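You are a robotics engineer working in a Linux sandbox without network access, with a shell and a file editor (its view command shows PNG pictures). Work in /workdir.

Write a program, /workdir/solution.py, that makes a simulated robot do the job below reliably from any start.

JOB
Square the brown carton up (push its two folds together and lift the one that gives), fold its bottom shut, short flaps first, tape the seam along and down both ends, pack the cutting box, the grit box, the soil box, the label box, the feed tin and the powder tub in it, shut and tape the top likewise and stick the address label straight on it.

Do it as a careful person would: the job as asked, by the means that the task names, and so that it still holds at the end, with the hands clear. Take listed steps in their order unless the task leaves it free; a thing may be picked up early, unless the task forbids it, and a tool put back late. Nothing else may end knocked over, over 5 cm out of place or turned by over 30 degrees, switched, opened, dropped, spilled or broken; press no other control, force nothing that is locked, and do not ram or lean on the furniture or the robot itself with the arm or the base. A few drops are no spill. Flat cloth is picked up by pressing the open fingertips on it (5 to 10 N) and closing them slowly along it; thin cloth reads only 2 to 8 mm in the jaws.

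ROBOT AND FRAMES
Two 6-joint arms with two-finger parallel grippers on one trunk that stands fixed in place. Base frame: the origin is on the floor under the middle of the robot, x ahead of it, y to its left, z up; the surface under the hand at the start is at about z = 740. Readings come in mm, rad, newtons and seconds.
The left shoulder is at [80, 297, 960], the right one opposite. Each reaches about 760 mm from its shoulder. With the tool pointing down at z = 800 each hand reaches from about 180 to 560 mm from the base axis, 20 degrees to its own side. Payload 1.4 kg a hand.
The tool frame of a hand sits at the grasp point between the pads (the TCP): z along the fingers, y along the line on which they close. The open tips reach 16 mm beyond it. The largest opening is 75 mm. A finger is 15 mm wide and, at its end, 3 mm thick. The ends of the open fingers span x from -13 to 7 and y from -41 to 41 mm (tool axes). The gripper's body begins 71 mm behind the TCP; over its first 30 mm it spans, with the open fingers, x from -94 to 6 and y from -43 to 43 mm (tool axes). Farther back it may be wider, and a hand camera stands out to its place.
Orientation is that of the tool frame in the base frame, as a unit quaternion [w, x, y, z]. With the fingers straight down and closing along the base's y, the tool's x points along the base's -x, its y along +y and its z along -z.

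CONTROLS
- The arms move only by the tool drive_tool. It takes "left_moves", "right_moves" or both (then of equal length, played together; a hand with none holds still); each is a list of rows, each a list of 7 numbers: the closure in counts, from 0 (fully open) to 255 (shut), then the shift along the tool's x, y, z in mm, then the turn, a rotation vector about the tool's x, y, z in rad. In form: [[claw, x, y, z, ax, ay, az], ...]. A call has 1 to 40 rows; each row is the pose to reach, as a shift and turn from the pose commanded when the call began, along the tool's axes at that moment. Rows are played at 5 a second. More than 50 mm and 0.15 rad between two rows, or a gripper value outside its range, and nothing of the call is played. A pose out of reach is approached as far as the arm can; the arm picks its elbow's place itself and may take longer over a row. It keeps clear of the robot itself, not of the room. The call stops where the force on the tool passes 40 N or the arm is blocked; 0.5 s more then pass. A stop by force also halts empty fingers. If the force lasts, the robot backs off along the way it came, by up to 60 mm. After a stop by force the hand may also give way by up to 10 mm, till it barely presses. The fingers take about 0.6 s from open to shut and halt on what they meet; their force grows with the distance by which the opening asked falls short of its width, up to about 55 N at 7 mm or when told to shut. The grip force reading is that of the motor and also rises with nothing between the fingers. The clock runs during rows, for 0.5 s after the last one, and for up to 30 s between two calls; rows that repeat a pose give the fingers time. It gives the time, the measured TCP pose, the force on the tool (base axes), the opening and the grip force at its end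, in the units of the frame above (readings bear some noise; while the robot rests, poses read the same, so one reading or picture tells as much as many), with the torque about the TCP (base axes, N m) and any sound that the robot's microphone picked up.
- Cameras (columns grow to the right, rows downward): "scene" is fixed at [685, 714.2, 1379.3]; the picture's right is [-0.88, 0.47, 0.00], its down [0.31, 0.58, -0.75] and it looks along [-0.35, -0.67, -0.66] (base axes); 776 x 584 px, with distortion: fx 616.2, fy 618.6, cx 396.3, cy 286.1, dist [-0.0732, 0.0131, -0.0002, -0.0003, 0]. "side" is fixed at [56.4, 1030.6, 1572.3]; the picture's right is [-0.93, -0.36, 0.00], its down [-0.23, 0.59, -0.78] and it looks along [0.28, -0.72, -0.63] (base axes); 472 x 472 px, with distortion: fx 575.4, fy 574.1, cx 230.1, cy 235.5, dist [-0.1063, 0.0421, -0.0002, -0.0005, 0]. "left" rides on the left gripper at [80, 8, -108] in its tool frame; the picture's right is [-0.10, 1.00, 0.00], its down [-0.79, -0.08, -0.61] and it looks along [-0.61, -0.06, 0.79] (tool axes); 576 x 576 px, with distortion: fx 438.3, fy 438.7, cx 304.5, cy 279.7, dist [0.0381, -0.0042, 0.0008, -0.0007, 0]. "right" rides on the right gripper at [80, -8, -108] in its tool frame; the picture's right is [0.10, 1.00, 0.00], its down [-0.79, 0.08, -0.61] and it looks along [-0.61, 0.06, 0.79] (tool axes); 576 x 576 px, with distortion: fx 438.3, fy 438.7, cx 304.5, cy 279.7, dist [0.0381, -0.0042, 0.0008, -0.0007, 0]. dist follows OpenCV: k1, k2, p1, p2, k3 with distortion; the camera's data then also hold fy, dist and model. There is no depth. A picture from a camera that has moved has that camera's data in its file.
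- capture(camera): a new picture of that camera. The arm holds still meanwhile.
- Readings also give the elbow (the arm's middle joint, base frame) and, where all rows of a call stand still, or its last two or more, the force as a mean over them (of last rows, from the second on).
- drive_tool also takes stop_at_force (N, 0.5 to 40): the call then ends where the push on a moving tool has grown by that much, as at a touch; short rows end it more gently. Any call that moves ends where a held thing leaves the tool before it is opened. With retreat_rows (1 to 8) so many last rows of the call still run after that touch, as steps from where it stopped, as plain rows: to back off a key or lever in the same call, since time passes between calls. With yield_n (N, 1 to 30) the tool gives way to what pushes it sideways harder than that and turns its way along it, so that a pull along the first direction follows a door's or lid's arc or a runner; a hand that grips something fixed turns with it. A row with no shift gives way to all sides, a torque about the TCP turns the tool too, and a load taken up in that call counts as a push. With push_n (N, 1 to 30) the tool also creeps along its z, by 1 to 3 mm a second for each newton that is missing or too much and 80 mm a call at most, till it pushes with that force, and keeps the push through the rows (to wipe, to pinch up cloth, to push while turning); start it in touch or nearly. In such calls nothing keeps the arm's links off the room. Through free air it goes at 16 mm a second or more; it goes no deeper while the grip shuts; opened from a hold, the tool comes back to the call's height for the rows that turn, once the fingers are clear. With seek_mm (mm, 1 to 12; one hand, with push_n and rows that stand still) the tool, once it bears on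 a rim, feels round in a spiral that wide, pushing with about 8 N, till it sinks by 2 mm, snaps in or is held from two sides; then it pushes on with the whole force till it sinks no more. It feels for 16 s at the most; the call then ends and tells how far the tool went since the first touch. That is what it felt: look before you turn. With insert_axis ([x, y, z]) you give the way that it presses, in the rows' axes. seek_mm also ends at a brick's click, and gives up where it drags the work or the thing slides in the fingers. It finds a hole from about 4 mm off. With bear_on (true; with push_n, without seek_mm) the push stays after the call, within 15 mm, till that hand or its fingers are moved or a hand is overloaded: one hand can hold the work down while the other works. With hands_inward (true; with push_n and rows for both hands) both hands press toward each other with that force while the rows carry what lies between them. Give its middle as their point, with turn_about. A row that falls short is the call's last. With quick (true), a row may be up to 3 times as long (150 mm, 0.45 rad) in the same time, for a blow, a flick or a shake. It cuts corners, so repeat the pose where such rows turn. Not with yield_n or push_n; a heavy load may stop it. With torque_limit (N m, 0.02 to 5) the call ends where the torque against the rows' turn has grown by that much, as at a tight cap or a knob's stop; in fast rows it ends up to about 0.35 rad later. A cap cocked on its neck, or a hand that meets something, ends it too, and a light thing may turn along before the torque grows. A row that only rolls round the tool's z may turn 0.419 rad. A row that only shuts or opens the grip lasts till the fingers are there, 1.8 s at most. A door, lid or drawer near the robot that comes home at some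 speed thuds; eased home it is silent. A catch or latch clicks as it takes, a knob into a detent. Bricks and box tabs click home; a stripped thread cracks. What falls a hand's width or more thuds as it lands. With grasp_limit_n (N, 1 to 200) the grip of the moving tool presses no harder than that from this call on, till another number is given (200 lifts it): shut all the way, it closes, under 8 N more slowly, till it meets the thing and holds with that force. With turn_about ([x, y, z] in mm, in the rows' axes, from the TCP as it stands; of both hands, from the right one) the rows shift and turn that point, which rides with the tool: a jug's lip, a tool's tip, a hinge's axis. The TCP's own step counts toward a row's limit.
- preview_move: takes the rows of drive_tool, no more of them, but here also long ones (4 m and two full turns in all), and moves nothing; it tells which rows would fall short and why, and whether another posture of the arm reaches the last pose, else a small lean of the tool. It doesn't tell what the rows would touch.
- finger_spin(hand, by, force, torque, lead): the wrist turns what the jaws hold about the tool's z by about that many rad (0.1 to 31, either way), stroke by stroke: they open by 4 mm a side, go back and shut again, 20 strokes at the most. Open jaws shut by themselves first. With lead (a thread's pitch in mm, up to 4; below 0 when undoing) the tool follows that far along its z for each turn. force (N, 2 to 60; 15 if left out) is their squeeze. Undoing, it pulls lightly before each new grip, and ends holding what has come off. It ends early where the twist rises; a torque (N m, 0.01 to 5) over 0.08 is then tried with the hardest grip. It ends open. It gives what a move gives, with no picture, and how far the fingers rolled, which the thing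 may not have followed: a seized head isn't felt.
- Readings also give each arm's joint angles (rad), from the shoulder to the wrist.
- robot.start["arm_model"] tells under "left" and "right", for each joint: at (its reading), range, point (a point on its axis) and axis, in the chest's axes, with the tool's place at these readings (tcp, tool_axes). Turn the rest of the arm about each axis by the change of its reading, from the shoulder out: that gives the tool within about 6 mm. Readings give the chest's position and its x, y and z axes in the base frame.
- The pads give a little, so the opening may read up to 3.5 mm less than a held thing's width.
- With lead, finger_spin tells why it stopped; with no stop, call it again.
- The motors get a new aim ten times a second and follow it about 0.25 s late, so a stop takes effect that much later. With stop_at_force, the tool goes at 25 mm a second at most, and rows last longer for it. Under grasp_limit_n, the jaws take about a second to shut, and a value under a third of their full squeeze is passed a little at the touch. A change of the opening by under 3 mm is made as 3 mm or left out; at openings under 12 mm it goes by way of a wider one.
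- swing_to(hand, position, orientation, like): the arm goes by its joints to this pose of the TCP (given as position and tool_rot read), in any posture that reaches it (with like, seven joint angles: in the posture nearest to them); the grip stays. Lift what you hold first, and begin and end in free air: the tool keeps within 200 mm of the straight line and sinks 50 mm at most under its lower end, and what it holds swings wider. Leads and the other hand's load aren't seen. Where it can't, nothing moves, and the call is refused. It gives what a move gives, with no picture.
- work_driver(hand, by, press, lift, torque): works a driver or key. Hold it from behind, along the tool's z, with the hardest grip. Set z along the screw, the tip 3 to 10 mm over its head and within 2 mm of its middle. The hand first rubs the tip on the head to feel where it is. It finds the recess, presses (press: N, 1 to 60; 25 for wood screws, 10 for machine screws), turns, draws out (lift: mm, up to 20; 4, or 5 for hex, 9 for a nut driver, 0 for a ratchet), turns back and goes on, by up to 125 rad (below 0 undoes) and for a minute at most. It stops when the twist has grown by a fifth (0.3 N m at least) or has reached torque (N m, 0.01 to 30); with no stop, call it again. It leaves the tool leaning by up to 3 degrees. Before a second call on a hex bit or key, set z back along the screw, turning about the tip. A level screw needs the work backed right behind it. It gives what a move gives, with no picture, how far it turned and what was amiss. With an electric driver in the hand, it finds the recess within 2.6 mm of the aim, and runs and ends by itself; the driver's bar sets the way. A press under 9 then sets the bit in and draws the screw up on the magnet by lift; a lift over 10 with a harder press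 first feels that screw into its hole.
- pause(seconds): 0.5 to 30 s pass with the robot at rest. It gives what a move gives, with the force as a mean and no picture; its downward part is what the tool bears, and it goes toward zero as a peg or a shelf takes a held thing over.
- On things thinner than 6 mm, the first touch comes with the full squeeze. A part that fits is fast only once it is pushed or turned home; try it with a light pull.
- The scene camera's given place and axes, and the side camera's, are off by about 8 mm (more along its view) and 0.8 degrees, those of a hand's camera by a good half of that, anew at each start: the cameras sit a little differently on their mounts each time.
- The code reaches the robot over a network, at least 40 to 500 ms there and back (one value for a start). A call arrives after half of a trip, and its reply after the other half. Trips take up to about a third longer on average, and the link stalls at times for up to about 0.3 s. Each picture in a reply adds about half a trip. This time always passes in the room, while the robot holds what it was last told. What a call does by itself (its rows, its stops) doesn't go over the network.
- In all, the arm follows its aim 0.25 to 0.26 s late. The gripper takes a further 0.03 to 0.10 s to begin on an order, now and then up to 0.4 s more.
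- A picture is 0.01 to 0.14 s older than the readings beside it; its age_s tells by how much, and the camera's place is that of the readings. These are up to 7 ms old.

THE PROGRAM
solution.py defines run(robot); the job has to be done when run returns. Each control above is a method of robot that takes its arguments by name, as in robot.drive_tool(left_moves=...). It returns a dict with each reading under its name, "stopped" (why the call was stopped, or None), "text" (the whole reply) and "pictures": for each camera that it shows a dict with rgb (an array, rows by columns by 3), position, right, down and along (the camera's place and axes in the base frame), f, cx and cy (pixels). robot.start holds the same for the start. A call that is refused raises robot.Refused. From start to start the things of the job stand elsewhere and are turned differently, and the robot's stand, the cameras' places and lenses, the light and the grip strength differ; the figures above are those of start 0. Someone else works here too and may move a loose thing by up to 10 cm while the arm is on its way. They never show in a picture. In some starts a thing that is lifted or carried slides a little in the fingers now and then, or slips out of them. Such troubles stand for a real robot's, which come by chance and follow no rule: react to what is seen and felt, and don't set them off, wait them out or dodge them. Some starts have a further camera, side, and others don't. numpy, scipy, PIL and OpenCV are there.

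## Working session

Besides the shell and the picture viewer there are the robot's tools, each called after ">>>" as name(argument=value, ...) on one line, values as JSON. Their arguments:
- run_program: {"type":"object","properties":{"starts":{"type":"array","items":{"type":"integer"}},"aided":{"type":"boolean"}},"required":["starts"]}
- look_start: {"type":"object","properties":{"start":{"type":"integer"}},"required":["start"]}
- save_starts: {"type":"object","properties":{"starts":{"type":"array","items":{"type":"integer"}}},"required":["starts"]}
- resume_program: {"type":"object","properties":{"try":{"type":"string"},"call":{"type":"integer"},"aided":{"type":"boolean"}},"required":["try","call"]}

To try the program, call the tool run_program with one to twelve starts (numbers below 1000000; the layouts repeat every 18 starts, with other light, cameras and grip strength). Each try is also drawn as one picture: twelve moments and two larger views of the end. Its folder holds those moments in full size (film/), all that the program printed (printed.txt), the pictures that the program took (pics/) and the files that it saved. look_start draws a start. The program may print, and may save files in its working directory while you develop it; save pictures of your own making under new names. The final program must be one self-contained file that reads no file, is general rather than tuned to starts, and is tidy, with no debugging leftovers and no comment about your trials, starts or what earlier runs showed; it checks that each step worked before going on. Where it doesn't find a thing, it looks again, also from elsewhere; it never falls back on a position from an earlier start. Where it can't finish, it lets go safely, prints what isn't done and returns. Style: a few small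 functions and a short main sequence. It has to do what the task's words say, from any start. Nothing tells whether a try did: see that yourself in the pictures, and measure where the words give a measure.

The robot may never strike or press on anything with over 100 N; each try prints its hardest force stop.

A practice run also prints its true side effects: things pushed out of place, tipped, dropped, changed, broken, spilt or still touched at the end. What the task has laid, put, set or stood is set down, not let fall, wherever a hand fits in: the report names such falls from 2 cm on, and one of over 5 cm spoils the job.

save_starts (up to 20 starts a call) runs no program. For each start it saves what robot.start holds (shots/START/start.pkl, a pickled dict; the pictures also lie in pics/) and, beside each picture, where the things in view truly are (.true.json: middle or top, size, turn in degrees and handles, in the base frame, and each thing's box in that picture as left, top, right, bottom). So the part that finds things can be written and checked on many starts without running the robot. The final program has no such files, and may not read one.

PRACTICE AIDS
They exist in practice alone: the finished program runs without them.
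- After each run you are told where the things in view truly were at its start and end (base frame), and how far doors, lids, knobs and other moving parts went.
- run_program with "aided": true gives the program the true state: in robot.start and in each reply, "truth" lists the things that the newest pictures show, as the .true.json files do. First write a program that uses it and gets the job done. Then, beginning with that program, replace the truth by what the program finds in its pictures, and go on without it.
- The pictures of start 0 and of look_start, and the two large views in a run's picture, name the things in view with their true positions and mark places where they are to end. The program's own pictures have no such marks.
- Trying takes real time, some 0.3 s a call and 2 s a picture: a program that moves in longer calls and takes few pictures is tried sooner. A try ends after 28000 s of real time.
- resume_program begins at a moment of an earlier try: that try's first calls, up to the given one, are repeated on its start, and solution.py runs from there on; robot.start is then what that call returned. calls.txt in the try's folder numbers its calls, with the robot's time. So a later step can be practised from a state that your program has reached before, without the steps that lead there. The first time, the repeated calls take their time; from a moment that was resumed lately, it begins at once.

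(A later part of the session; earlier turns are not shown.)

>>> run_program(starts=[74,78,79,80,81,82], aided=true)

```text
start 74: the program ran to its end; ended at 1308 s after 670 calls; force stops 0; side effects: none; picture: runs/170_start74/film.png
truly, at the start (base frame, mm): brown carton middle [325.0, -85.0, 742.0], turned -90.0 degrees; cutting box middle [264.0, 311.0, 760.0], turned -105.0 degrees; brown carton inside top [280.0, -85.0, 828.0], turned -90.0 degrees; grit box middle [262.0, 190.0, 759.0], turned -96.0 degrees; soil box middle [526.0, 287.0, 760.0], turned 19.0 degrees; label box middle [384.0, 205.0, 752.0], turned 173.0 degrees; feed tin middle [393.0, 319.0, 759.0], turned 40.0 degrees; powder tub middle [513.0, 77.0, 760.0], turned 65.0 degrees; address label middle [550.0, -310.0, 815.0], turned -90.0 degrees; brown carton left wall middle [325.0, -50.0, 749.0], turned to 2.0 degrees (shut 90.0, open 0.0); brown carton left bottom flap middle [235.0, -50.0, 749.0], turned to 0.0 degrees (shut 90.0, open 0.0); brown carton left top flap middle [415.0, -50.0, 749.0], turned to 0.0 degrees (shut 90.0, open 0.0); brown carton front bottom flap middle [231.0, -85.0, 742.0], turned to 0.0 degrees (shut 90.0, open 0.0); brown carton front top flap middle [419.0, -85.0, 742.0], turned to 0.0 degrees (shut 90.0, open 0.0); brown carton back wall middle [325.0, -255.0, 752.0], turned to 178.0 degrees (shut 90.0, open 0.0); brown carton back bottom flap middle [231.0, -255.0, 752.0], turned to 0.0 degrees (shut 90.0, open 0.0)
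truly, at the end (base frame, mm): brown carton middle [474.0, 40.0, 792.0], turned -82.0 degrees; address label middle [429.0, 35.0, 846.0], turned 9.0 degrees; brown carton left top flap middle [375.0, 108.0, 839.0], turned to 89.9 degrees (shut 90.0, open 0.0); brown carton left wall middle [370.0, 151.0, 792.0], turned to 91.7 degrees (shut 90.0, open 0.0); green tape gun middle [358.0, -512.0, 769.0], turned 11.0 degrees; brown carton right top flap middle [400.0, -47.0, 839.0], turned to 89.9 degrees (shut 90.0, open 0.0); brown carton right wall middle [404.0, -90.0, 792.0], turned to 91.7 degrees (shut 90.0, open 0.0); brown carton back top flap middle [344.0, 27.0, 843.0], turned to 89.9 degrees (shut 90.0, open 0.0); brown carton front top flap middle [431.0, 34.0, 843.0], turned to 90.2 degrees (shut 90.0, open 0.0); brown carton back wall middle [301.0, 21.0, 792.0], turned to 88.3 degrees (shut 90.0, open 0.0); label feeder middle [576.0, -310.0, 777.0], turned -90.0 degrees
truly, parts that move: brown carton left wall turns from 90 (shut) to 0 (open) degrees: 2 at the start, 2 to 101.4 on the way, 91.7 at the end; brown carton left bottom flap turns from 90 (shut) to 0 (open) degrees: 0 at the start, 0 to 151.7 on the way, 89.7 at the end; brown carton left top flap turns from 90 (shut) to 0 (open) degrees: 0 at the start, -1.5 to 125.6 on the way, 89.9 at the end; brown carton front bottom flap turns from 90 (shut) to 0 (open) degrees: 0 at the start, -4.3 to 90.3 on the way, 90 at the end; brown carton front top flap turns from 90 (shut) to 0 (open) degrees: 0 at the start, 0 to 90.3 on the way, 90.2 at the end; brown carton back wall turns from 90 (shut) to 0 (open) degrees: 178 at the start, 45 to 178 on the way, 88.3 at the end; brown carton back bottom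 flap turns from 90 (shut) to 0 (open) degrees: 0 at the start, -1.5 to 90.3 on the way, 90 at the end; brown carton back top flap turns from 90 (shut) to 0 (open) degrees: 0 at the start, 0 to 90.3 on the way, 89.9 at the end

start 78: the program ran to its end; ended at 1327 s after 689 calls; force stops 0; side effects: none; picture: runs/170_start78/film.png
truly, at the start (base frame, mm): brown carton middle [325.0, 15.0, 742.0], turned -90.0 degrees; cutting box middle [208.0, 409.0, 760.0], turned 83.0 degrees; brown carton inside top [280.0, 15.0, 828.0], turned -90.0 degrees; grit box middle [230.0, 225.0, 759.0], turned 0.0 degrees; soil box middle [389.0, 348.0, 760.0], turned 179.0 degrees; label box middle [424.0, 193.0, 752.0], turned 152.0 degrees; feed tin middle [524.0, 159.0, 759.0], turned 12.0 degrees; powder tub middle [535.0, 385.0, 760.0], turned 158.0 degrees; address label middle [550.0, -210.0, 815.0], turned -90.0 degrees; brown carton front bottom flap middle [231.0, 15.0, 742.0], turned to 0.0 degrees (shut 90.0, open 0.0); brown carton left bottom flap middle [235.0, 50.0, 749.0], turned to 0.0 degrees (shut 90.0, open 0.0); brown carton left wall middle [325.0, 50.0, 749.0], turned to 2.0 degrees (shut 90.0, open 0.0); brown carton back bottom flap middle [231.0, -155.0, 752.0], turned to 0.0 degrees (shut 90.0, open 0.0); brown carton back wall middle [325.0, -155.0, 752.0], turned to 178.0 degrees (shut 90.0, open 0.0); brown carton front top flap middle [419.0, 15.0, 742.0], turned to 0.0 degrees (shut 90.0, open 0.0); brown carton left top flap middle [415.0, 50.0, 749.0], turned to 0.0 degrees (shut 90.0, open 0.0)
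truly, at the end (base frame, mm): brown carton middle [481.0, 46.0, 792.0], turned -85.0 degrees; address label middle [436.0, 43.0, 845.0], turned 5.0 degrees; green tape gun middle [357.0, -410.0, 769.0], turned 10.0 degrees; brown carton left top flap middle [385.0, 120.0, 839.0], turned to 89.9 degrees (shut 90.0, open 0.0); brown carton left wall middle [383.0, 163.0, 792.0], turned to 92.0 degrees (shut 90.0, open 0.0); brown carton back top flap middle [350.0, 41.0, 843.0], turned to 90.0 degrees (shut 90.0, open 0.0); brown carton right wall middle [404.0, -80.0, 792.0], turned to 92.0 degrees (shut 90.0, open 0.0); brown carton right top flap middle [402.0, -37.0, 839.0], turned to 89.9 degrees (shut 90.0, open 0.0); brown carton back wall middle [307.0, 37.0, 792.0], turned to 88.0 degrees (shut 90.0, open 0.0); brown carton front top flap middle [438.0, 42.0, 843.0], turned to 90.2 degrees (shut 90.0, open 0.0)
truly, parts that move: brown carton front bottom flap turns from 90 (shut) to 0 (open) degrees: 0 at the start, 0 to 90.3 on the way, 90 at the end; brown carton left bottom flap turns from 90 (shut) to 0 (open) degrees: 0 at the start, 0 to 154.2 on the way, 89.7 at the end; brown carton left wall turns from 90 (shut) to 0 (open) degrees: 2 at the start, 2 to 99.8 on the way, 92 at the end; brown carton back bottom flap turns from 90 (shut) to 0 (open) degrees: 0 at the start, 0 to 90.3 on the way, 90 at the end; brown carton back wall turns from 90 (shut) to 0 (open) degrees: 178 at the start, 45 to 178 on the way, 88 at the end; brown carton front top flap turns from 90 (shut) to 0 (open) degrees: 0 at the start, 0 to 90.3 on the way, 90.2 at the end; brown carton left top flap turns from 90 (shut) to 0 (open) degrees: 0 at the start, -6.7 to 115.2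 on the way, 89.9 at the end; brown carton right bottom flap turns from 90 (shut) to 0 (open) degrees: -0 at the start, -0 to 154 on the way, 89.7 at the end

start 79: the program ran to its end; ended at 1431 s after 757 calls; force stops 0; side effects: none; picture: runs/170_start79/film.png
truly, at the start (base frame, mm): brown carton middle [433.0, 44.0, 742.0], turned -104.0 degrees; cutting box middle [296.0, 263.0, 760.0], turned 123.0 degrees; brown carton inside top [390.0, 55.0, 828.0], turned -104.0 degrees; grit box middle [475.0, 398.0, 759.0], turned -86.0 degrees; soil box middle [392.0, 247.0, 760.0], turned 89.0 degrees; label box middle [250.0, 163.0, 752.0], turned 169.0 degrees; feed tin middle [603.0, 365.0, 759.0], turned 42.0 degrees; powder tub middle [500.0, 240.0, 760.0], turned -151.0 degrees; address label middle [625.0, -250.0, 815.0], turned -87.0 degrees; brown carton back bottom flap middle [302.0, -98.0, 752.0], turned to 0.0 degrees (shut 90.0, open 0.0); brown carton front bottom flap middle [342.0, 67.0, 742.0], turned to 0.0 degrees (shut 90.0, open 0.0); brown carton left bottom flap middle [354.0, 100.0, 749.0], turned to 0.0 degrees (shut 90.0, open 0.0); brown carton right bottom flap middle [297.0, -133.0, 745.0], turned to -0.0 degrees (shut 90.0, open 0.0); brown carton back wall middle [393.0, -121.0, 752.0], turned to 178.0 degrees (shut 90.0, open 0.0); brown carton left wall middle [442.0, 79.0, 749.0], turned to 2.0 degrees (shut 90.0, open 0.0); brown carton back top flap middle [484.0, -143.0, 752.0], turned to 0.0 degrees (shut 90.0, open 0.0)
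truly, at the end (base frame, mm): brown carton middle [473.0, 27.0, 792.0], turned -82.0 degrees; address label middle [430.0, 21.0, 845.0], turned 9.0 degrees; brown carton left top flap middle [376.0, 93.0, 839.0], turned to 90.0 degrees (shut 90.0, open 0.0); brown carton left wall middle [370.0, 136.0, 792.0], turned to 89.9 degrees (shut 90.0, open 0.0); brown carton right top flap middle [398.0, -63.0, 839.0], turned to 90.0 degrees (shut 90.0, open 0.0); green tape gun middle [454.0, -420.0, 769.0], turned -6.0 degrees; brown carton right wall middle [404.0, -106.0, 792.0], turned to 89.9 degrees (shut 90.0, open 0.0); brown carton back top flap middle [344.0, 9.0, 843.0], turned to 89.9 degrees (shut 90.0, open 0.0); brown carton front top flap middle [431.0, 21.0, 843.0], turned to 90.2 degrees (shut 90.0, open 0.0); brown carton back wall middle [301.0, 3.0, 792.0], turned to 90.1 degrees (shut 90.0, open 0.0)
truly, parts that move: brown carton back bottom flap turns from 90 (shut) to 0 (open) degrees: 0 at the start, -1.5 to 90.5 on the way, 90 at the end; brown carton front bottom flap turns from 90 (shut) to 0 (open) degrees: 0 at the start, -2.6 to 90.5 on the way, 90 at the end; brown carton left bottom flap turns from 90 (shut) to 0 (open) degrees: 0 at the start, 0 to 154.6 on the way, 89.7 at the end; brown carton right bottom flap turns from 90 (shut) to 0 (open) degrees: -0 at the start, -0 to 154.4 on the way, 89.7 at the end; brown carton back wall turns from 90 (shut) to 0 (open) degrees: 178 at the start, 45 to 178 on the way, 90.1 at the end; brown carton left wall turns from 90 (shut) to 0 (open) degrees: 2 at the start, 2 to 135 on the way, 89.9 at the end; brown carton back top flap turns from 90 (shut) to 0 (open) degrees: 0 at the start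, 0 to 90.3 on the way, 89.9 at the end; brown carton front top flap turns from 90 (shut) to 0 (open) degrees: 0 at the start, 0 to 90.3 on the way, 90.2 at the end

start 80: the program ran to its end; ended at 1681 s after 785 calls; force stops 0; side effects: none; picture: runs/170_start80/film.png
truly, at the start (base frame, mm): brown carton middle [486.0, -33.0, 742.0], turned -108.0 degrees; cutting box middle [404.0, 311.0, 760.0], turned 5.0 degrees; brown carton inside top [444.0, -19.0, 828.0], turned -108.0 degrees; grit box middle [399.0, 203.0, 759.0], turned -82.0 degrees; soil box middle [487.0, 405.0, 760.0], turned -9.0 degrees; label box middle [524.0, 255.0, 752.0], turned 12.0 degrees; feed tin middle [362.0, 410.0, 759.0], turned 39.0 degrees; powder tub middle [618.0, 302.0, 760.0], turned 150.0 degrees; address label middle [658.0, -227.0, 815.0], turned -101.0 degrees; brown carton back bottom flap middle [344.0, -165.0, 752.0], turned to 0.0 degrees (shut 90.0, open 0.0); brown carton front bottom flap middle [397.0, -4.0, 742.0], turned to 0.0 degrees (shut 90.0, open 0.0); brown carton left bottom flap middle [412.0, 28.0, 749.0], turned to 0.0 degrees (shut 90.0, open 0.0); brown carton back wall middle [433.0, -194.0, 752.0], turned to 178.0 degrees (shut 90.0, open 0.0); brown carton left wall middle [497.0, 0.0, 749.0], turned to 2.0 degrees (shut 90.0, open 0.0); brown carton back top flap middle [522.0, -224.0, 752.0], turned to 0.0 degrees (shut 90.0, open 0.0); brown carton front top flap middle [575.0, -62.0, 742.0], turned to 0.0 degrees (shut 90.0, open 0.0)
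truly, at the end (base frame, mm): brown carton middle [527.0, 63.0, 792.0], turned -84.0 degrees; address label middle [482.0, 55.0, 845.0], turned 8.0 degrees; brown carton left top flap middle [432.0, 131.0, 839.0], turned to 90.0 degrees (shut 90.0, open 0.0); brown carton left wall middle [427.0, 174.0, 792.0], turned to 89.4 degrees (shut 90.0, open 0.0); brown carton back top flap middle [397.0, 47.0, 843.0], turned to 89.5 degrees (shut 90.0, open 0.0); brown carton back wall middle [354.0, 42.0, 792.0], turned to 90.6 degrees (shut 90.0, open 0.0); brown carton front top flap middle [484.0, 58.0, 843.0], turned to 90.2 degrees (shut 90.0, open 0.0); brown carton right wall middle [454.0, -69.0, 792.0], turned to 89.4 degrees (shut 90.0, open 0.0); brown carton right top flap middle [449.0, -26.0, 839.0], turned to 90.0 degrees (shut 90.0, open 0.0)
truly, parts that move: brown carton back bottom flap turns from 90 (shut) to 0 (open) degrees: 0 at the start, -4 to 90.5 on the way, 90 at the end; brown carton front bottom flap turns from 90 (shut) to 0 (open) degrees: 0 at the start, -5.2 to 90.5 on the way, 90 at the end; brown carton left bottom flap turns from 90 (shut) to 0 (open) degrees: 0 at the start, 0 to 158.9 on the way, 89.7 at the end; brown carton back wall turns from 90 (shut) to 0 (open) degrees: 178 at the start, 45 to 178 on the way, 90.6 at the end; brown carton left wall turns from 90 (shut) to 0 (open) degrees: 2 at the start, 2 to 102.9 on the way, 89.4 at the end; brown carton back top flap turns from 90 (shut) to 0 (open) degrees: 0 at the start, 0 to 90.3 on the way, 89.5 at the end; brown carton front top flap turns from 90 (shut) to 0 (open) degrees: 0 at the start, -1.4 to 90.3 on the way, 90.2 at the end; brown carton right bottom flap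 turns from 90 (shut) to 0 (open) degrees: -0 at the start, -0 to 150.1 on the way, 89.7 at the end

start 81: the program ran to its end; ended at 1267 s after 717 calls; force stops 0; side effects: none; picture: runs/170_start81/film.png
truly, at the start (base frame, mm): brown carton middle [426.0, 5.0, 742.0], turned -95.0 degrees; cutting box middle [416.0, 270.0, 760.0], turned 87.0 degrees; brown carton inside top [381.0, 9.0, 828.0], turned -95.0 degrees; grit box middle [380.0, 394.0, 759.0], turned -21.0 degrees; soil box middle [521.0, 325.0, 760.0], turned -108.0 degrees; label box middle [645.0, 331.0, 752.0], turned 131.0 degrees; feed tin middle [634.0, 173.0, 759.0], turned -127.0 degrees; powder tub middle [761.0, 382.0, 760.0], turned 107.0 degrees; address label middle [736.0, -245.0, 815.0], turned -95.0 degrees; brown carton front bottom flap middle [332.0, 14.0, 742.0], turned to 0.0 degrees (shut 90.0, open 0.0); brown carton back bottom flap middle [317.0, -156.0, 752.0], turned to 0.0 degrees (shut 90.0, open 0.0); brown carton left bottom flap middle [339.0, 48.0, 749.0], turned to 0.0 degrees (shut 90.0, open 0.0); brown carton right bottom flap middle [318.0, -191.0, 745.0], turned to -0.0 degrees (shut 90.0, open 0.0); brown carton back wall middle [411.0, -164.0, 752.0], turned to 178.0 degrees (shut 90.0, open 0.0); brown carton left wall middle [429.0, 40.0, 749.0], turned to 2.0 degrees (shut 90.0, open 0.0); brown carton right wall middle [408.0, -199.0, 745.0], turned to 2.0 degrees (shut 90.0, open 0.0)
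truly, at the end (base frame, mm): brown carton middle [498.0, 26.0, 792.0], turned -81.0 degrees; address label middle [454.0, 18.0, 845.0], turned 10.0 degrees; brown carton left top flap middle [401.0, 90.0, 839.0], turned to 90.0 degrees (shut 90.0, open 0.0); brown carton left wall middle [394.0, 132.0, 792.0], turned to 89.6 degrees (shut 90.0, open 0.0); brown carton right top flap middle [425.0, -66.0, 839.0], turned to 90.0 degrees (shut 90.0, open 0.0); brown carton right wall middle [431.0, -108.0, 792.0], turned to 89.6 degrees (shut 90.0, open 0.0); brown carton back top flap middle [369.0, 5.0, 843.0], turned to 90.0 degrees (shut 90.0, open 0.0); green tape gun middle [522.0, -387.0, 769.0], turned 9.0 degrees; brown carton back wall middle [327.0, -2.0, 792.0], turned to 90.4 degrees (shut 90.0, open 0.0); brown carton front top flap middle [456.0, 19.0, 843.0], turned to 90.2 degrees (shut 90.0, open 0.0)
truly, parts that move: brown carton front bottom flap turns from 90 (shut) to 0 (open) degrees: 0 at the start, -7.6 to 90.6 on the way, 90 at the end; brown carton back bottom flap turns from 90 (shut) to 0 (open) degrees: 0 at the start, -6 to 90.5 on the way, 90 at the end; brown carton left bottom flap turns from 90 (shut) to 0 (open) degrees: 0 at the start, 0 to 160.6 on the way, 89.7 at the end; brown carton right bottom flap turns from 90 (shut) to 0 (open) degrees: -0 at the start, -0 to 150.3 on the way, 89.7 at the end; brown carton back wall turns from 90 (shut) to 0 (open) degrees: 178 at the start, 45 to 178 on the way, 90.4 at the end; brown carton left wall turns from 90 (shut) to 0 (open) degrees: 2 at the start, 2 to 101.7 on the way, 89.6 at the end; brown carton right wall turns from 90 (shut) to 0 (open) degrees: 2 at the start, 2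 to 135 on the way, 89.6 at the end; brown carton back top flap turns from 90 (shut) to 0 (open) degrees: 0 at the start, 0 to 90.3 on the way, 90 at the end

start 82: the program ran to its end; ended at 1550 s after 826 calls; force stops 0; side effects: none; picture: runs/170_start82/film.png
truly, at the start (base frame, mm): brown carton middle [451.0, -159.0, 742.0], turned -103.0 degrees; cutting box middle [323.0, 193.0, 760.0], turned 44.0 degrees; brown carton inside top [408.0, -149.0, 828.0], turned -103.0 degrees; grit box middle [359.0, 61.0, 759.0], turned 5.0 degrees; soil box middle [485.0, 51.0, 760.0], turned -71.0 degrees; label box middle [461.0, 162.0, 752.0], turned -23.0 degrees; feed tin middle [563.0, 178.0, 759.0], turned -150.0 degrees; powder tub middle [715.0, 197.0, 760.0], turned 168.0 degrees; address label middle [654.0, -393.0, 815.0], turned -88.0 degrees; brown carton front bottom flap middle [360.0, -138.0, 742.0], turned to 0.0 degrees (shut 90.0, open 0.0); brown carton left bottom flap middle [372.0, -105.0, 749.0], turned to 0.0 degrees (shut 90.0, open 0.0); brown carton back bottom flap middle [322.0, -304.0, 752.0], turned to 0.0 degrees (shut 90.0, open 0.0); brown carton left wall middle [459.0, -125.0, 749.0], turned to 2.0 degrees (shut 90.0, open 0.0); brown carton back wall middle [413.0, -325.0, 752.0], turned to 178.0 degrees (shut 90.0, open 0.0); brown carton front top flap middle [543.0, -181.0, 742.0], turned to 0.0 degrees (shut 90.0, open 0.0); brown carton left top flap middle [547.0, -145.0, 749.0], turned to 0.0 degrees (shut 90.0, open 0.0)
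truly, at the end (base frame, mm): brown carton middle [481.0, 26.0, 792.0], turned -80.0 degrees; address label middle [435.0, 20.0, 845.0], turned 10.0 degrees; brown carton left top flap middle [380.0, 90.0, 839.0], turned to 90.0 degrees (shut 90.0, open 0.0); brown carton left wall middle [374.0, 133.0, 792.0], turned to 91.3 degrees (shut 90.0, open 0.0); brown carton right top flap middle [409.0, -65.0, 839.0], turned to 90.0 degrees (shut 90.0, open 0.0); brown carton right wall middle [416.0, -107.0, 792.0], turned to 91.3 degrees (shut 90.0, open 0.0); brown carton back top flap middle [351.0, 7.0, 843.0], turned to 89.9 degrees (shut 90.0, open 0.0); brown carton front top flap middle [438.0, 18.0, 843.0], turned to 90.2 degrees (shut 90.0, open 0.0); brown carton back wall middle [309.0, -1.0, 792.0], turned to 88.7 degrees (shut 90.0, open 0.0); green tape gun middle [478.0, -567.0, 769.0], turned 5.0 degrees
truly, parts that move: brown carton front bottom flap turns from 90 (shut) to 0 (open) degrees: 0 at the start, 0 to 90.4 on the way, 90 at the end; brown carton left bottom flap turns from 90 (shut) to 0 (open) degrees: 0 at the start, 0 to 156.3 on the way, 89.7 at the end; brown carton back bottom flap turns from 90 (shut) to 0 (open) degrees: 0 at the start, 0 to 90.4 on the way, 90 at the end; brown carton left wall turns from 90 (shut) to 0 (open) degrees: 2 at the start, 2 to 135 on the way, 91.3 at the end; brown carton back wall turns from 90 (shut) to 0 (open) degrees: 178 at the start, 45 to 178 on the way, 88.7 at the end; brown carton front top flap turns from 90 (shut) to 0 (open) degrees: 0 at the start, 0 to 90.3 on the way, 90.2 at the end; brown carton left top flap turns from 90 (shut) to 0 (open) degrees: 0 at the start, -1.5 to 121.7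 on the way, 90 at the end; brown carton right bottom flap turns from 90 (shut) to 0 (open) degrees: -0 at the start, -0 to 153.4 on the way, 89.7 at the end
```

```bash
cd /workdir && mkdir -p /tmp/logs170 && cp dev/log* /tmp/logs170/ && python3 dev/show.py | sed -E 's/\{(lr|rl|r|l)[0-9] [0-9?]+\/[0-9?]+\} ?//g' | cut -c1-1700; grep -h -o '{r3[^}]*} {r4[^}]*} {l4[^}]*} {[lr]*5[^}]*}' dev/log*
```

```text
c67 at 425 -243 h77 k2 | guess 5 128 0 r13 | seen 0 0 0 r0 k0 q90/32 
=== 10-1735 ['scene', 'side'] 2 near 263 |0@68 |1@119 |2@163 |3@186 |4@207 [T] |5@283  c298 at 360 -67 h109 k92 f[90 90 92 90 0 1 0 1] | guess 52 7 0 r29 | seen 3 0 0 r0 k0 q80/4 |6@316 label:10 routel:15 feedl:10 cuttl:18 [feel 35 36 37 36 36 36 36 35 35] gritl>:15 <456 stopped in row 3 (left hand): the held thing left the tool>
Trouble: something slipped out of the left hand gritl>:15 [grip grit box 56/52] powdl:19 [powder 556 e-2 9 0 q34/1] <563 stopped in row 3 (left hand): the held thing left the tool>
Trouble: something slipped out of the left hand powdl:27 [powder 580 e-1 8 0 q32/1] |7@605 <623 l-body> <626 l-body> |8@645 tip:17 {l4 61/81 l-4 11 -11} [T] |9@735 |10@772 [label 1 -1 0 14 q65] [label 0 -1 0 q73]
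DONE  end @826 sim 1550
=== 08--2082 ['scene', 'side'] 3 near 326 |0@68 |1@86 [ahead 2 4] [ahead 34 -8] [ahead 62 -20] [ahead 3 5] [ahead 34 0] [ahead 62 -8] [ahead 88 -12] [ahead 100 -14] c152 at 444 10 h81 k30 f[0 0 0 0 0 0 0 0] | guess -21 -145 42 r3 | seen -4 -32 42 r0 k63 q21/4 c152 at 444 10 h81 k30 f[0 0 0 0 0 0 0 0] | guess -21 -145 42 r3 | seen 0 -1 0 r0 k0 q73/4 tip:11 
Trouble: the left arm does not get where it should c178 at 429 -26 h82 k44 f[0 0 1 0 0 0 0 0] | guess 15 35 -17 r0 | seen 0 0 0 r0 k-0 q75/4 [ahead 44 14] [ahead 62 12] [ahead 88 2] [ahead 100 -2] |2@212 |3@235 tip:10 tip:10 |4@256 [T] |5@331 tip:12 |6@369 label:10 soill:26 cuttl:46 cuttl:46 gritl:31 gritl:31 |7@570 |8@607 tip:11 {l4 66/74 l0 19 -7} {lr5 90/90 l1 20 1} roll:38(-75 0 78) <661 l-arm> [astray left -17 -19 -20 5] [T] |9@698 |10@732 [label 3 3 -1 14 q68] [label -3 -1 1 q62]
DONE  end @785 sim 1681
c67 at 324 -175 h90 k2 | guess 106 60 0 r0 | seen 0 0 0 r0 k0 q89/32 
=== 02-5710 ['scene', 'side'] 2 near 193 |0@68 [tape gu 70 e6 3 1 q33/1] |1@87 |2@122 pinch:47 |3@146 |4@166 [T] |5@246 <266 l-body> |6@285  cuttl:10 [cutting 414 e10 38 2 q26/1] gritr:12 [grip grit box 56/52] |7@470 |8@489 {l4 66/74 l3 20 -9} {lr5 90/90 l5 19 0} router:17 [T] |9@580 |10@617 [label 3 0 -1 12 q67] [label 0 -1 0 q60]
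DONE  end @670 sim 1308
c67 at 416 -76 h86 k2 | guess 14 -39 0 r4 | seen 0 0 0 r0 k0 q81/32 
=== 09-1311 ['scene', 'side'] 3 near 296 |0@68 [tape gu 70 e8 5 2 q24/1] |1@86 |2@132 |3@156 tip:11 tip:10 |4@176 {lr4 72/72 l-2 11 -5} {lr5 90/90 r-12 -3 2} [T] |5@254 |6@291 label>:12 cuttl:14 [feel 19 19] gritl:12 powdl:14 <481 stopped in row 3 (left hand): the held thing left the tool>
Trouble: something slipped out of the left hand powdl:14 |7@523 tip:23 |8@544 tip:38 {l4 66/81 l-3 12 -9} {lr5 90/90 l0 11 4} roll:69(-75 0 78) <602 l-arm> [astray left -33 7 -16 8] [T] |9@639 [tape gu 658 e2 7 2 q24/1] |10@673 [label 0 1 -1 13 q66] [label -2 -1 1 q60]
DONE  end @717 sim 1267
c67 at 417 -41 h76 k2 | guess 13 -73 0 r14 | seen 0 0 0 r0 k0 q91/32 
=== 07-7148 ['scene', 'side'] 2 near 208 |0@68 |1@85 [ahead 2 0] [ahead 34 -15] [ahead 62 -32] [ahead 2 0] [ahead 34 -4] [ahead 62 -10] [ahead 88 -13] [ahead 100 -14] |2@148 |3@172 |4@192 {lr4 74/70 l-2 9 -9} {lr5 90/90 r-12 -3 1} [T] |5@271 |6@309 label>:22 [soil bo 463 e19 20 -88 q21/1] cuttl:13 gritl:15 |7@544 |8@582 tip:25 {l4 68/80 l1 18 -13} <630 stopped in row 3 (left hand): the arm was blocked (hand on something outside)> [T] |9@672 |10@707 [label 0 -1 0 14 q73] [label 0 -2 1 q62]
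DONE  end @757 sim 1431
c79 at 316 -70 h90 k2 | guess 114 -45 0 r0 | seen 0 0 0 r0 k0 q89/32 
=== 06-329 ['scene', 'side'] 2 near 172 |0@80 |1@97 |2@141 pinch:31 |3@163 tip:25 |4@183 router:18 [T] |5@259 |6@296  cuttl:14 [cutting 406 e-1 -22 1 q29/1 29 31 30 30 32 33 32 31 31] gritl>:13 |7@494 |8@515 {l4 70/75 l-3 12 -10} [astray right 2 5 27 5] router:15 [T] |9@608 |10@644 [label 0 1 0 13 q68] [label -2 0 0 q70]
DONE  end @689 sim 1327
{r3 38/0} {r4 52/0} {l4 61/81 l-4 11 -11} {lr5 88/90}
{r3 48/0} {r4 62/0} {l4 66/74 l0 19 -7} {lr5 90/90 l1 20 1}
{r3 49/0} {r4 62/0} {l4 66/74 l3 20 -9} {lr5 90/90 l5 19 0}
{r3 46/1} {r4 59/1} {l4 66/81 l-3 12 -9} {lr5 90/90 l0 11 4}
{r3 47/1} {r4 58/1} {l4 68/80 l1 18 -13} {lr5 90/90}
{r3 48/0} {r4 67/0} {l4 70/75 l-3 12 -10} {lr5 90/90}
```

```bash
cd /workdir && cat src/c_model.py src/e_see.py
```

```text
# ---------------------------------------------------------------- the carton's build

LENGTH, WIDTH, HEIGHT, FLAP, CARD = 240., 170., 101., 86., 3.5
TOP = HEIGHT / 2 + CARD / 2


class Carton:
    """x runs along the long walls, z along the tube. The flaps are counted +x, +y, -x, -y, first at the +z end."""

    def __init__(self, T, corner=90., flaps=(0,) * 8):
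        self.T, self.corner, self.flaps = T, corner, A(flaps, float)

    def but(self, **changes):
        return Carton(**{**vars(self), **changes})

    def folded(self, angles):
        flaps = self.flaps.copy()
        flaps[list(angles)] = list(angles.values())
        return self.but(flaps=flaps)

    def wall(self, k):
        """A wall's frame: at its middle, x outward, z along the tube."""
        across = times(turn(Z, self.corner), X)
        middle, out = (WIDTH / 2 * across, Y) if k % 2 else (LENGTH / 2 * X, np.cross(across, Z))
        sign = 1 if k % 4 < 2 else -1
        return self.T @ pose(sign * (middle + CARD / 2 * out), axes(Z, sign * out))

    def flap(self, k):
        """A flap's frame: at the middle of its crease, x outward, z toward its free edge."""
        end = pose(R=turn(X, 180. * (k > 3))) @ pose((0, 0, HEIGHT / 2 - (0 if k % 2 else 4)))
        return self.wall(k) @ end @ pose(R=turn(Y, -(self.flaps[..., k])))

    def panels(self):
        spans = (WIDTH, LENGTH) * 4
        walls = [box(self.wall(k), (CARD, spans[k], HEIGHT - (0 if k % 2 else 8))) for k in range(4)]
        return walls + [box(self.flap(k) @ pose(FLAP / 2 * Z), (CARD, spans[k] - 6, FLAP)) for k in range(8)]



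# ---------------------------------------------------------------- finding things by the outlines of their colours

# Hue, and the range of saturation over which a pixel comes to count as this colour.
TINTS = {'card': (-55, .06, .3), 'tape': (-54, .42, .56), 'gun': (-146, .1, .4), 'soil box': (-46, .25, .65), 'feed tin': (-79, .2, .7),
         'powder tub': (19, .1, .4), 'label box': (139, .1, .35), 'cutting box': (-124, .1, .45)}


@functools.lru_cache(32)
def shades(shot):
    """Each pixel's hue, saturation and brightness, freed of the camera's colour cast, and whether it is hidden."""
    logs = np.log(cv2.GaussianBlur(shot.rgb, (0, 0), .7).astype(np.float32) + 8)
    tint = logs[..., ::2] - logs[..., 1:2]
    for radius in (.3, .2):
        some = tint[::4, ::4].reshape(-1, 2)
        tint -= np.median(some[norm(some) <= max(radius, np.percentile(norm(some), 5))], axis=0)
    return (*np.float16([heading(tint), norm(tint), logs.mean(2) - 5]), shot.clear() == 0)


@functools.lru_cache(56)
def colour_map(shot, colour):
    """How much each pixel is of a colour, from 0 to 1; for white and grey, its brightness."""
    hue, chroma, light = np.float32(shades(shot)[:3])
    if colour in TINTS:
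        middle, low, high = TINTS[colour]
        return np.clip((chroma - low) / (high - low), 0, 1) * np.clip(2 - np.abs(hue - middle) / 11, 0, 1)
    return (light - chroma) / .6 if colour == 'white' else np.where(chroma < .25, light / .6, np.nan)


def outline(colour, T, size, count=3):
    """Points round a rectangle or, for one size, a disc in the xy plane of T, and their outward directions."""
    if len(size) == 1:
        outs = times(turn(Z, np.arange(0, 360, 90 / count)), X)
        points = outs * size[0] / 2
    else:
        outs = np.repeat([X, Y, -X, -Y], count, 0)
        points = (outs + np.tile(np.linspace(-.8, .8, count), 4)[:, None] * np.cross(Z, outs)) * (*size, 0) / 2
    back = ori(T).swapaxes(-1, -2)
    return colour, points @ back + pos(T)[..., None, :], outs @ back


def contrast(shots, outlines, gap):
    """For each of a batch of models the sum of the colour steps across its outlines, and how many were in view."""
    total = seen = 0
    for colour, points, outs, *only in outlines:
        pairs = np.stack([points - gap * outs, points + gap * outs]).astype(np.float32)
        for shot in only or shots:
            sharp = colour_map(shot, colour)
            soft = cv2.GaussianBlur(sharp, (0, 0), np.clip(.35 * gap * shot.K[0, 0] / norm(points[0, 0] - pos(shot.T)), .5, 8))
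            soft[shades(shot)[3]] = np.nan
            pixels = shot.project(pairs).reshape(2 * len(points), -1, 2)
            inner, outer = cv2.remap(soft, pixels, None, cv2.INTER_LINEAR, borderValue=np.nan).reshape(pairs.shape[:-1])
            total, seen = total + np.nansum(np.clip(inner - outer, -1, 1), 1), seen + np.isfinite(inner - outer).sum(1)
    return total, seen


def fit(shots, model, guess, spread, step, gaps=(12, 7, 4, 2.5, 1.6), doubt=np.inf):
    """The numbers within `spread` of a guess for which a model's outlines fit best, and the mean colour step there.

    `step` is the change of each number that moves the outlines by about 1 mm.
    """
    random, guess, spread, step = np.random.default_rng(0), A(guess, float), A(spread, float), A(step, float)
    count = int(np.clip(np.prod(1 + 1.6 * spread / (gaps[0] * step)), 300, 15000))
    tries = np.vstack([guess, guess + spread * random.uniform(-1, 1, (count, len(guess)))])
    for gap in np.repeat(gaps, 2):
        total, seen = np.hstack([contrast(shots, model(some), gap) for some in np.array_split(tries, len(tries) // 3000 + 1)])
        score = total - ((tries - guess) / doubt) ** 2 @ np.ones(len(guess))
        order, leaders = np.argsort(-score), []
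        while len(order) and len(leaders) < gap:
            kin = norm((tries[order] - tries[order[0]]) / step) < 2.5 * gap
            leaders.append(tries[order[kin][:4]].mean(0))
            order = order[~kin]
        best = score.argmax()
        tries = np.repeat(leaders, 400 // len(leaders), 0)
        tries = np.vstack([leaders, tries + .45 * gap * step * (spread > 0) * random.normal(size=tries.shape)])
    return tries[0], total[best] / (seen[best] + 10)


def flat_pose(numbers, height):
    """Level frames from rows of x, y and heading."""
    return pose(numbers[..., :3] * (1, 1, 0) + height * Z, turn(Z, numbers[..., 2]))


GUN, FEEDER = 'tape gun', 'label feeder'
SIZES = {'powder tub': (43, 43, 40), 'label box': (90, 34, 24), 'feed tin': (51, 51, 38), 'soil box': (90, 54, 40),
         'cutting box': (105, 44, 40), 'grit box': (85, 52, 38), GUN: (307, 125, 58), FEEDER: (142, 120, 75)}
LABEL, LABEL_AT = A([114., 76]), pose((-14, 0, 37.5))


def thing(name, T):
    return Record(name=name, shifts=0, **vars(box(T, SIZES[name])))


def roll_outlines(T, count=3):
    face = T @ pose((37.5, 7.5, 22))
    return [outline('gun', face, (73,), count), outline('card', face, (106,), count)]


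def thing_outlines(name, T):
    length, width, height = SIZES[name]
    top = moved(T, height / 2 * Z)
    if name == FEEDER:
        return [outline('white', T @ LABEL_AT, LABEL, 4)]
    if name == GUN:
        return roll_outlines(T) + [outline('gun', T @ pose((-88.5, -17.5, up)), (126, 22), 5) for up in (-13, 13)]
    if length == width:
        return [outline(name, moved(top, -down * Z), (length,)) for down in (0, 10)]
    if name not in TINTS:
        return [outline('grey', top, (length - 8, .78 * width))]
    return [outline('white', top, (length - 8, .78 * width))] + [outline(name, moved(top, -down * Z), (length, width)) for down in (0, height)]


def fit_thing(shots, name, guess, spread, strict=1.):
    """The thing as it is seen on the table, given how far its x, y and heading may be from a guess; None if it is not seen."""
    length, width, height = SIZES[name]
    numbers, quality = fit(shots, lambda n: thing_outlines(name, flat_pose(n, TABLE + height / 2)),
                           guess, A(spread) * (1, 1, length > width), (1, 1, 140 / length))
    note('thing', name, numbers, quality, shots)  # DEV
    return thing(name, flat_pose(numbers, TABLE + height / 2)) if quality / strict > {GUN: .1, FEEDER: .2}.get(name, .16) else None


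def refit(shots, item, shift=115, strict=1.):
    guess = (*pos(item.T)[:2], heading(item.T[:3, 0]))
    return fit_thing(shots, item.name, guess, (shift, shift, {GUN: 180, FEEDER: 45}.get(item.name, 90)), strict)


def carton_edges(carton):
    """Points on the edges of the carton's panels, and their outward directions."""
    parts = [outline('card', b.T @ pose(R=axes(X, Y)), 2 * b.half[1:], 4)[1:] for b in carton.panels()]
    return [np.concatenate(part, -2) for part in zip(*parts)]


def border(shot, carton):
    """Which of the carton's edge points lie on its border in a picture, and the directions straight across the border there."""
    points, outs = carton_edges(carton)
    normals, covered = np.repeat([b.T[:3, 0] for b in carton.panels()], 16, 0), np.zeros(shot.rgb.shape[:2], np.uint8)
    across = unit(np.cross(np.cross(normals, outs), points - pos(shot.T)))
    across *= np.sign((across * outs).sum(1, keepdims=True))
    for b in carton.panels():
        corners = shot.project(apply(b.T, A(list(itertools.product((-1, 1), repeat=3))) * b.half))
        cv2.fillConvexPoly(covered, cv2.convexHull(np.int32(corners.clip(-5000, 5000))), 1)
    free = ndimage.map_coordinates(covered, shot.project(points + 5 * across).T[::-1], order=0) == 0
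    return free, across[free], np.abs((across * normals).sum(1, keepdims=True))[free] * across[free] * CARD / 2


def resting(carton):
    """The carton raised or lowered on to the table."""
    lowest = np.min([b.T[..., 2, 3] - np.abs(b.T[..., 2, :3]) @ b.half for b in carton.panels()], axis=0)
    return carton.but(T=moved(carton.T, (TABLE - lowest)[..., None] * Z))


def fit_carton(shots, cartons, shift=110, swing=30, corner=5, flaps=0, tilt=0):
    """The carton as it is seen, given the states it may be in and how far its place, heading, corner and flaps may differ; or None.

    With a tilt, one of its long sides may be up on something; it is still given as level.
    """
    def attempt(carton):
        def varied(n):
            T = pose(n[..., :3] * (1, 1, 0), turn(Z, n[..., 2]) @ ori(carton.T) @ turn(X, n[..., 3]))
            return resting(Carton(T, np.maximum(2, n[..., 4]), n[..., 5:]))

        def model(n):
            points = carton_edges(varied(n))[0]
            return [('card', points[:, free] + skin, across, shot) for shot, (free, across, skin) in zip(shots, borders)]
        upper = (np.arange(8) < 4) == (carton.T[2, 2] > 0)
        numbers, shape = np.r_[pos(carton.T)[:2], 0, 0, carton.corner, carton.flaps], np.r_[tilt, corner * (carton.corner > 2), flaps * upper]
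        for spread, gaps in ((np.r_[shift, shift, swing, tilt, 0 * shape[1:]], (18, 10)), (np.r_[5 + corner, 5 + corner, 4, shape], (9, 6)),
                             (np.r_[4, 4, 2, shape / 3], (5, 3.5)), (np.r_[2, 2, 1, shape / 6], (3, 2))):
            borders = [border(shot, varied(numbers)) for shot in shots]
            numbers = fit(shots, model, numbers, spread, np.r_[1, 1, .45, .5, .5, [.8] * 8], gaps, np.r_[[np.inf] * 4, shape[1:] + 1])[0]
        total, seen = contrast(shots, model(numbers[None]), 4)
        return varied(numbers * (np.arange(13) != 3)), total[0] / (seen[0] + 10)
    found, quality = max(map(attempt, cartons), key=lambda result: result[1])
    note('carton', found, cartons[0], quality, shots)  # DEV
    return found if quality > .42 else None


def find_board(points):
    """The sloping board, from the features that lie above the other things."""
    high = points[(points[:, 2] > TABLE + 50) & (points[:, 0] > 450)]
    back = high[:, 0] - (high[:, 2] - 873) * np.tan(np.radians(28))
    on = np.abs(back - np.median(back)) < 20
    if on.sum() < 10:
        raise Failed('the board is not seen')
    slope, at = np.polyfit(high[on, 1], back[on], 1)
    low, top = high[on, 1].min(), high[on, 1].max()
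    face = pose((at + slope * (low + top) / 2, (low + top) / 2, 873), turn(Z, -np.degrees(slope)) @ turn(Y, 28.))
    return box(face @ pose(30 * X), (60, max(430, 840 - (top - low)), 304))


class Scene:
    """Where the things are, as last seen."""

    def __init__(self, board):
        self.fixtures, self.things, self.packed, self.carton = [board], {}, [], None
        self.shots = []         # the newest pictures
        self.spot = None        # where the carton is to stand
        self.home = None        # where the tape gun belongs
        self.handy = None       # where it lies ready for taping

    def room(self, *but):
        return self.fixtures + [item for name, item in self.things.items() if name not in but]

    def boxes(self, *but):
        return self.room(*but) + (self.carton.panels() if self.carton else [])

    def on_table(self, points):
        """How far points lie inside the part of the table that the things' first places show to be there."""
        return np.minimum(points[..., 0] - self.near, self.left - points[..., 1])


def seek(rig, scene, what, target, finder, shots=(), arms=None, distance=480):
    """Looks at a place, and again from elsewhere, until the finder sees its thing in the pictures."""
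    found, shots = shots and finder(shots), list(shots)
    scene.shots = shots
    for bearing in (45, -10, 80):
        if found:
            return found
        for arm in rig.arms if arms is None else arms:
            shots.append(look(rig, arm, target, distance, scene.boxes(), -bearing * arm.side))
        shots += [rig.shoot(name) for name in rig.fixed]
        found = finder(shots)
    if not found:
        raise Failed(f'the {what} is not seen')
    return found


def see_thing(rig, scene, name):
    item = scene.things[name]
    arm, other = rig.arms if item.T[1, 3] > -60 and not rig.left.force.any() else rig.arms[::-1]
    if not other.force.any():
        park(rig, other, scene.boxes())

    def finder(shots):
        return refit(shots, item) or len(shots) > 3 and refit(shots, item, 240, 1.4)
    item.T = seek(rig, scene, name, pos(item.T), finder, arms=[arm], distance=360).T
    return item


def see_carton(rig, scene, expected=None, arms=None, **doubts):
    """Finds the carton anew; the first of the expected states is the likely one."""
    expected = expected or [scene.carton]
    scene.carton = expected[0]

    def finder(shots):
        for more in ({}, {'shift': 230, 'swing': 60}, {'shift': 110, 'tilt': 22}):
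            found = fit_carton(shots, expected, **{**doubts, **more})
            if found:
                return found
    scene.carton = seek(rig, scene, 'carton', pos(scene.carton.T), finder, arms=arms)
    return scene.carton


def align_camera(shot, scene):
    """Corrects a fixed camera's place by the outlines of the things, where features have left it off."""
    free, across, skin = border(shot, scene.carton)
    outlines = [('card', carton_edges(scene.carton)[0][free] + skin, across)]
    outlines += [part for name, item in scene.things.items() for part in thing_outlines(name, item.T)]

    def model(n):
        back = shot.T @ inv(nudge(n)) @ inv(shot.T)
        return [(colour, apply(back[:, None], points), outs) for colour, points, outs in outlines]
    step = np.r_[3, 3, 4, A([1, 1, 3]) / 1200]
    change, quality = fit([shot], model, np.zeros(6), (0, 0, 0, .035, .035, .02), step, (12, 7))
    change, quality = fit([shot], model, change, 3 * step, step, (5, 3.5, 2.5, 2), 4 * step)
    note('align', shot.name, change[:3], 1000 * change[3:], 100 * quality)  # DEV
    if quality > .15:
        shot.error += change
        shot.T = shot.place(shot.error)


def refine_board(shots, board):
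    """The board as its outline is seen."""
    face = board.T @ pose(-30 * X) @ pose(R=axes(X, Y))

    def varied(n):
        return pose(pos(face) + n[..., :3] * (1, 1, 0), turn(Z, n[..., 2]) @ ori(face))
    numbers, quality = fit(shots, lambda n: [outline('white', varied(n), (420, 297), 8)], np.zeros(3), (20, 130, 6), (1, 1, .3), (14, 8, 5, 3))
    note('board', numbers, 100 * quality)  # DEV
    return box(varied(numbers) @ pose(R=axes(X, Y).T) @ pose(30 * X), (60, 436, 304)) if quality > .12 else board


def find_things(rig):
    """Calibrates the arms and cameras and finds everything on the table."""
    shots = survey(rig)
    scene = Scene(find_board(calibrate(rig, shots)))
    for arm in rig.arms:
        arm.aim = arm.T
    regions = {GUN: ((470, -420, 5), (170, 170, 35)), FEEDER: ((690, -260, 0), (180, 200, 40))}
    for name in SIZES:
        guess, spread = regions.get(name, ((480, 200, 0), (320, 300, 90)))
        scene.things[name] = seek(rig, scene, name, A([*guess[:2], TABLE]), lambda s: fit_thing(s, name, guess, spread), shots)
    flat = lying(A([430, 90, TABLE + CARD]), -Y, 2.)
    scene.carton = seek(rig, scene, 'carton', pos(flat.T), lambda s: fit_carton(s, [flat], 190, 35), shots)
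    for shot in shots:
        if shot.name in rig.fixed:
            align_camera(shot, scene)
    wall = min(scene.things[GUN].T[1, 3] - 265, -650)       # the table ends at a wall, no nearer than this
    scene.fixtures = [refine_board(shots, *scene.fixtures), box(pose((400, wall - 200, 1100)), (1600, 400, 1200))]
    points = np.vstack([apply(item.T, rim(item.half)) for item in scene.things.values()])
    scene.near, scene.left = min(points[:, 0].min(), scene.carton.T[0, 3] - 120), points[:, 1].max()
    return scene
```

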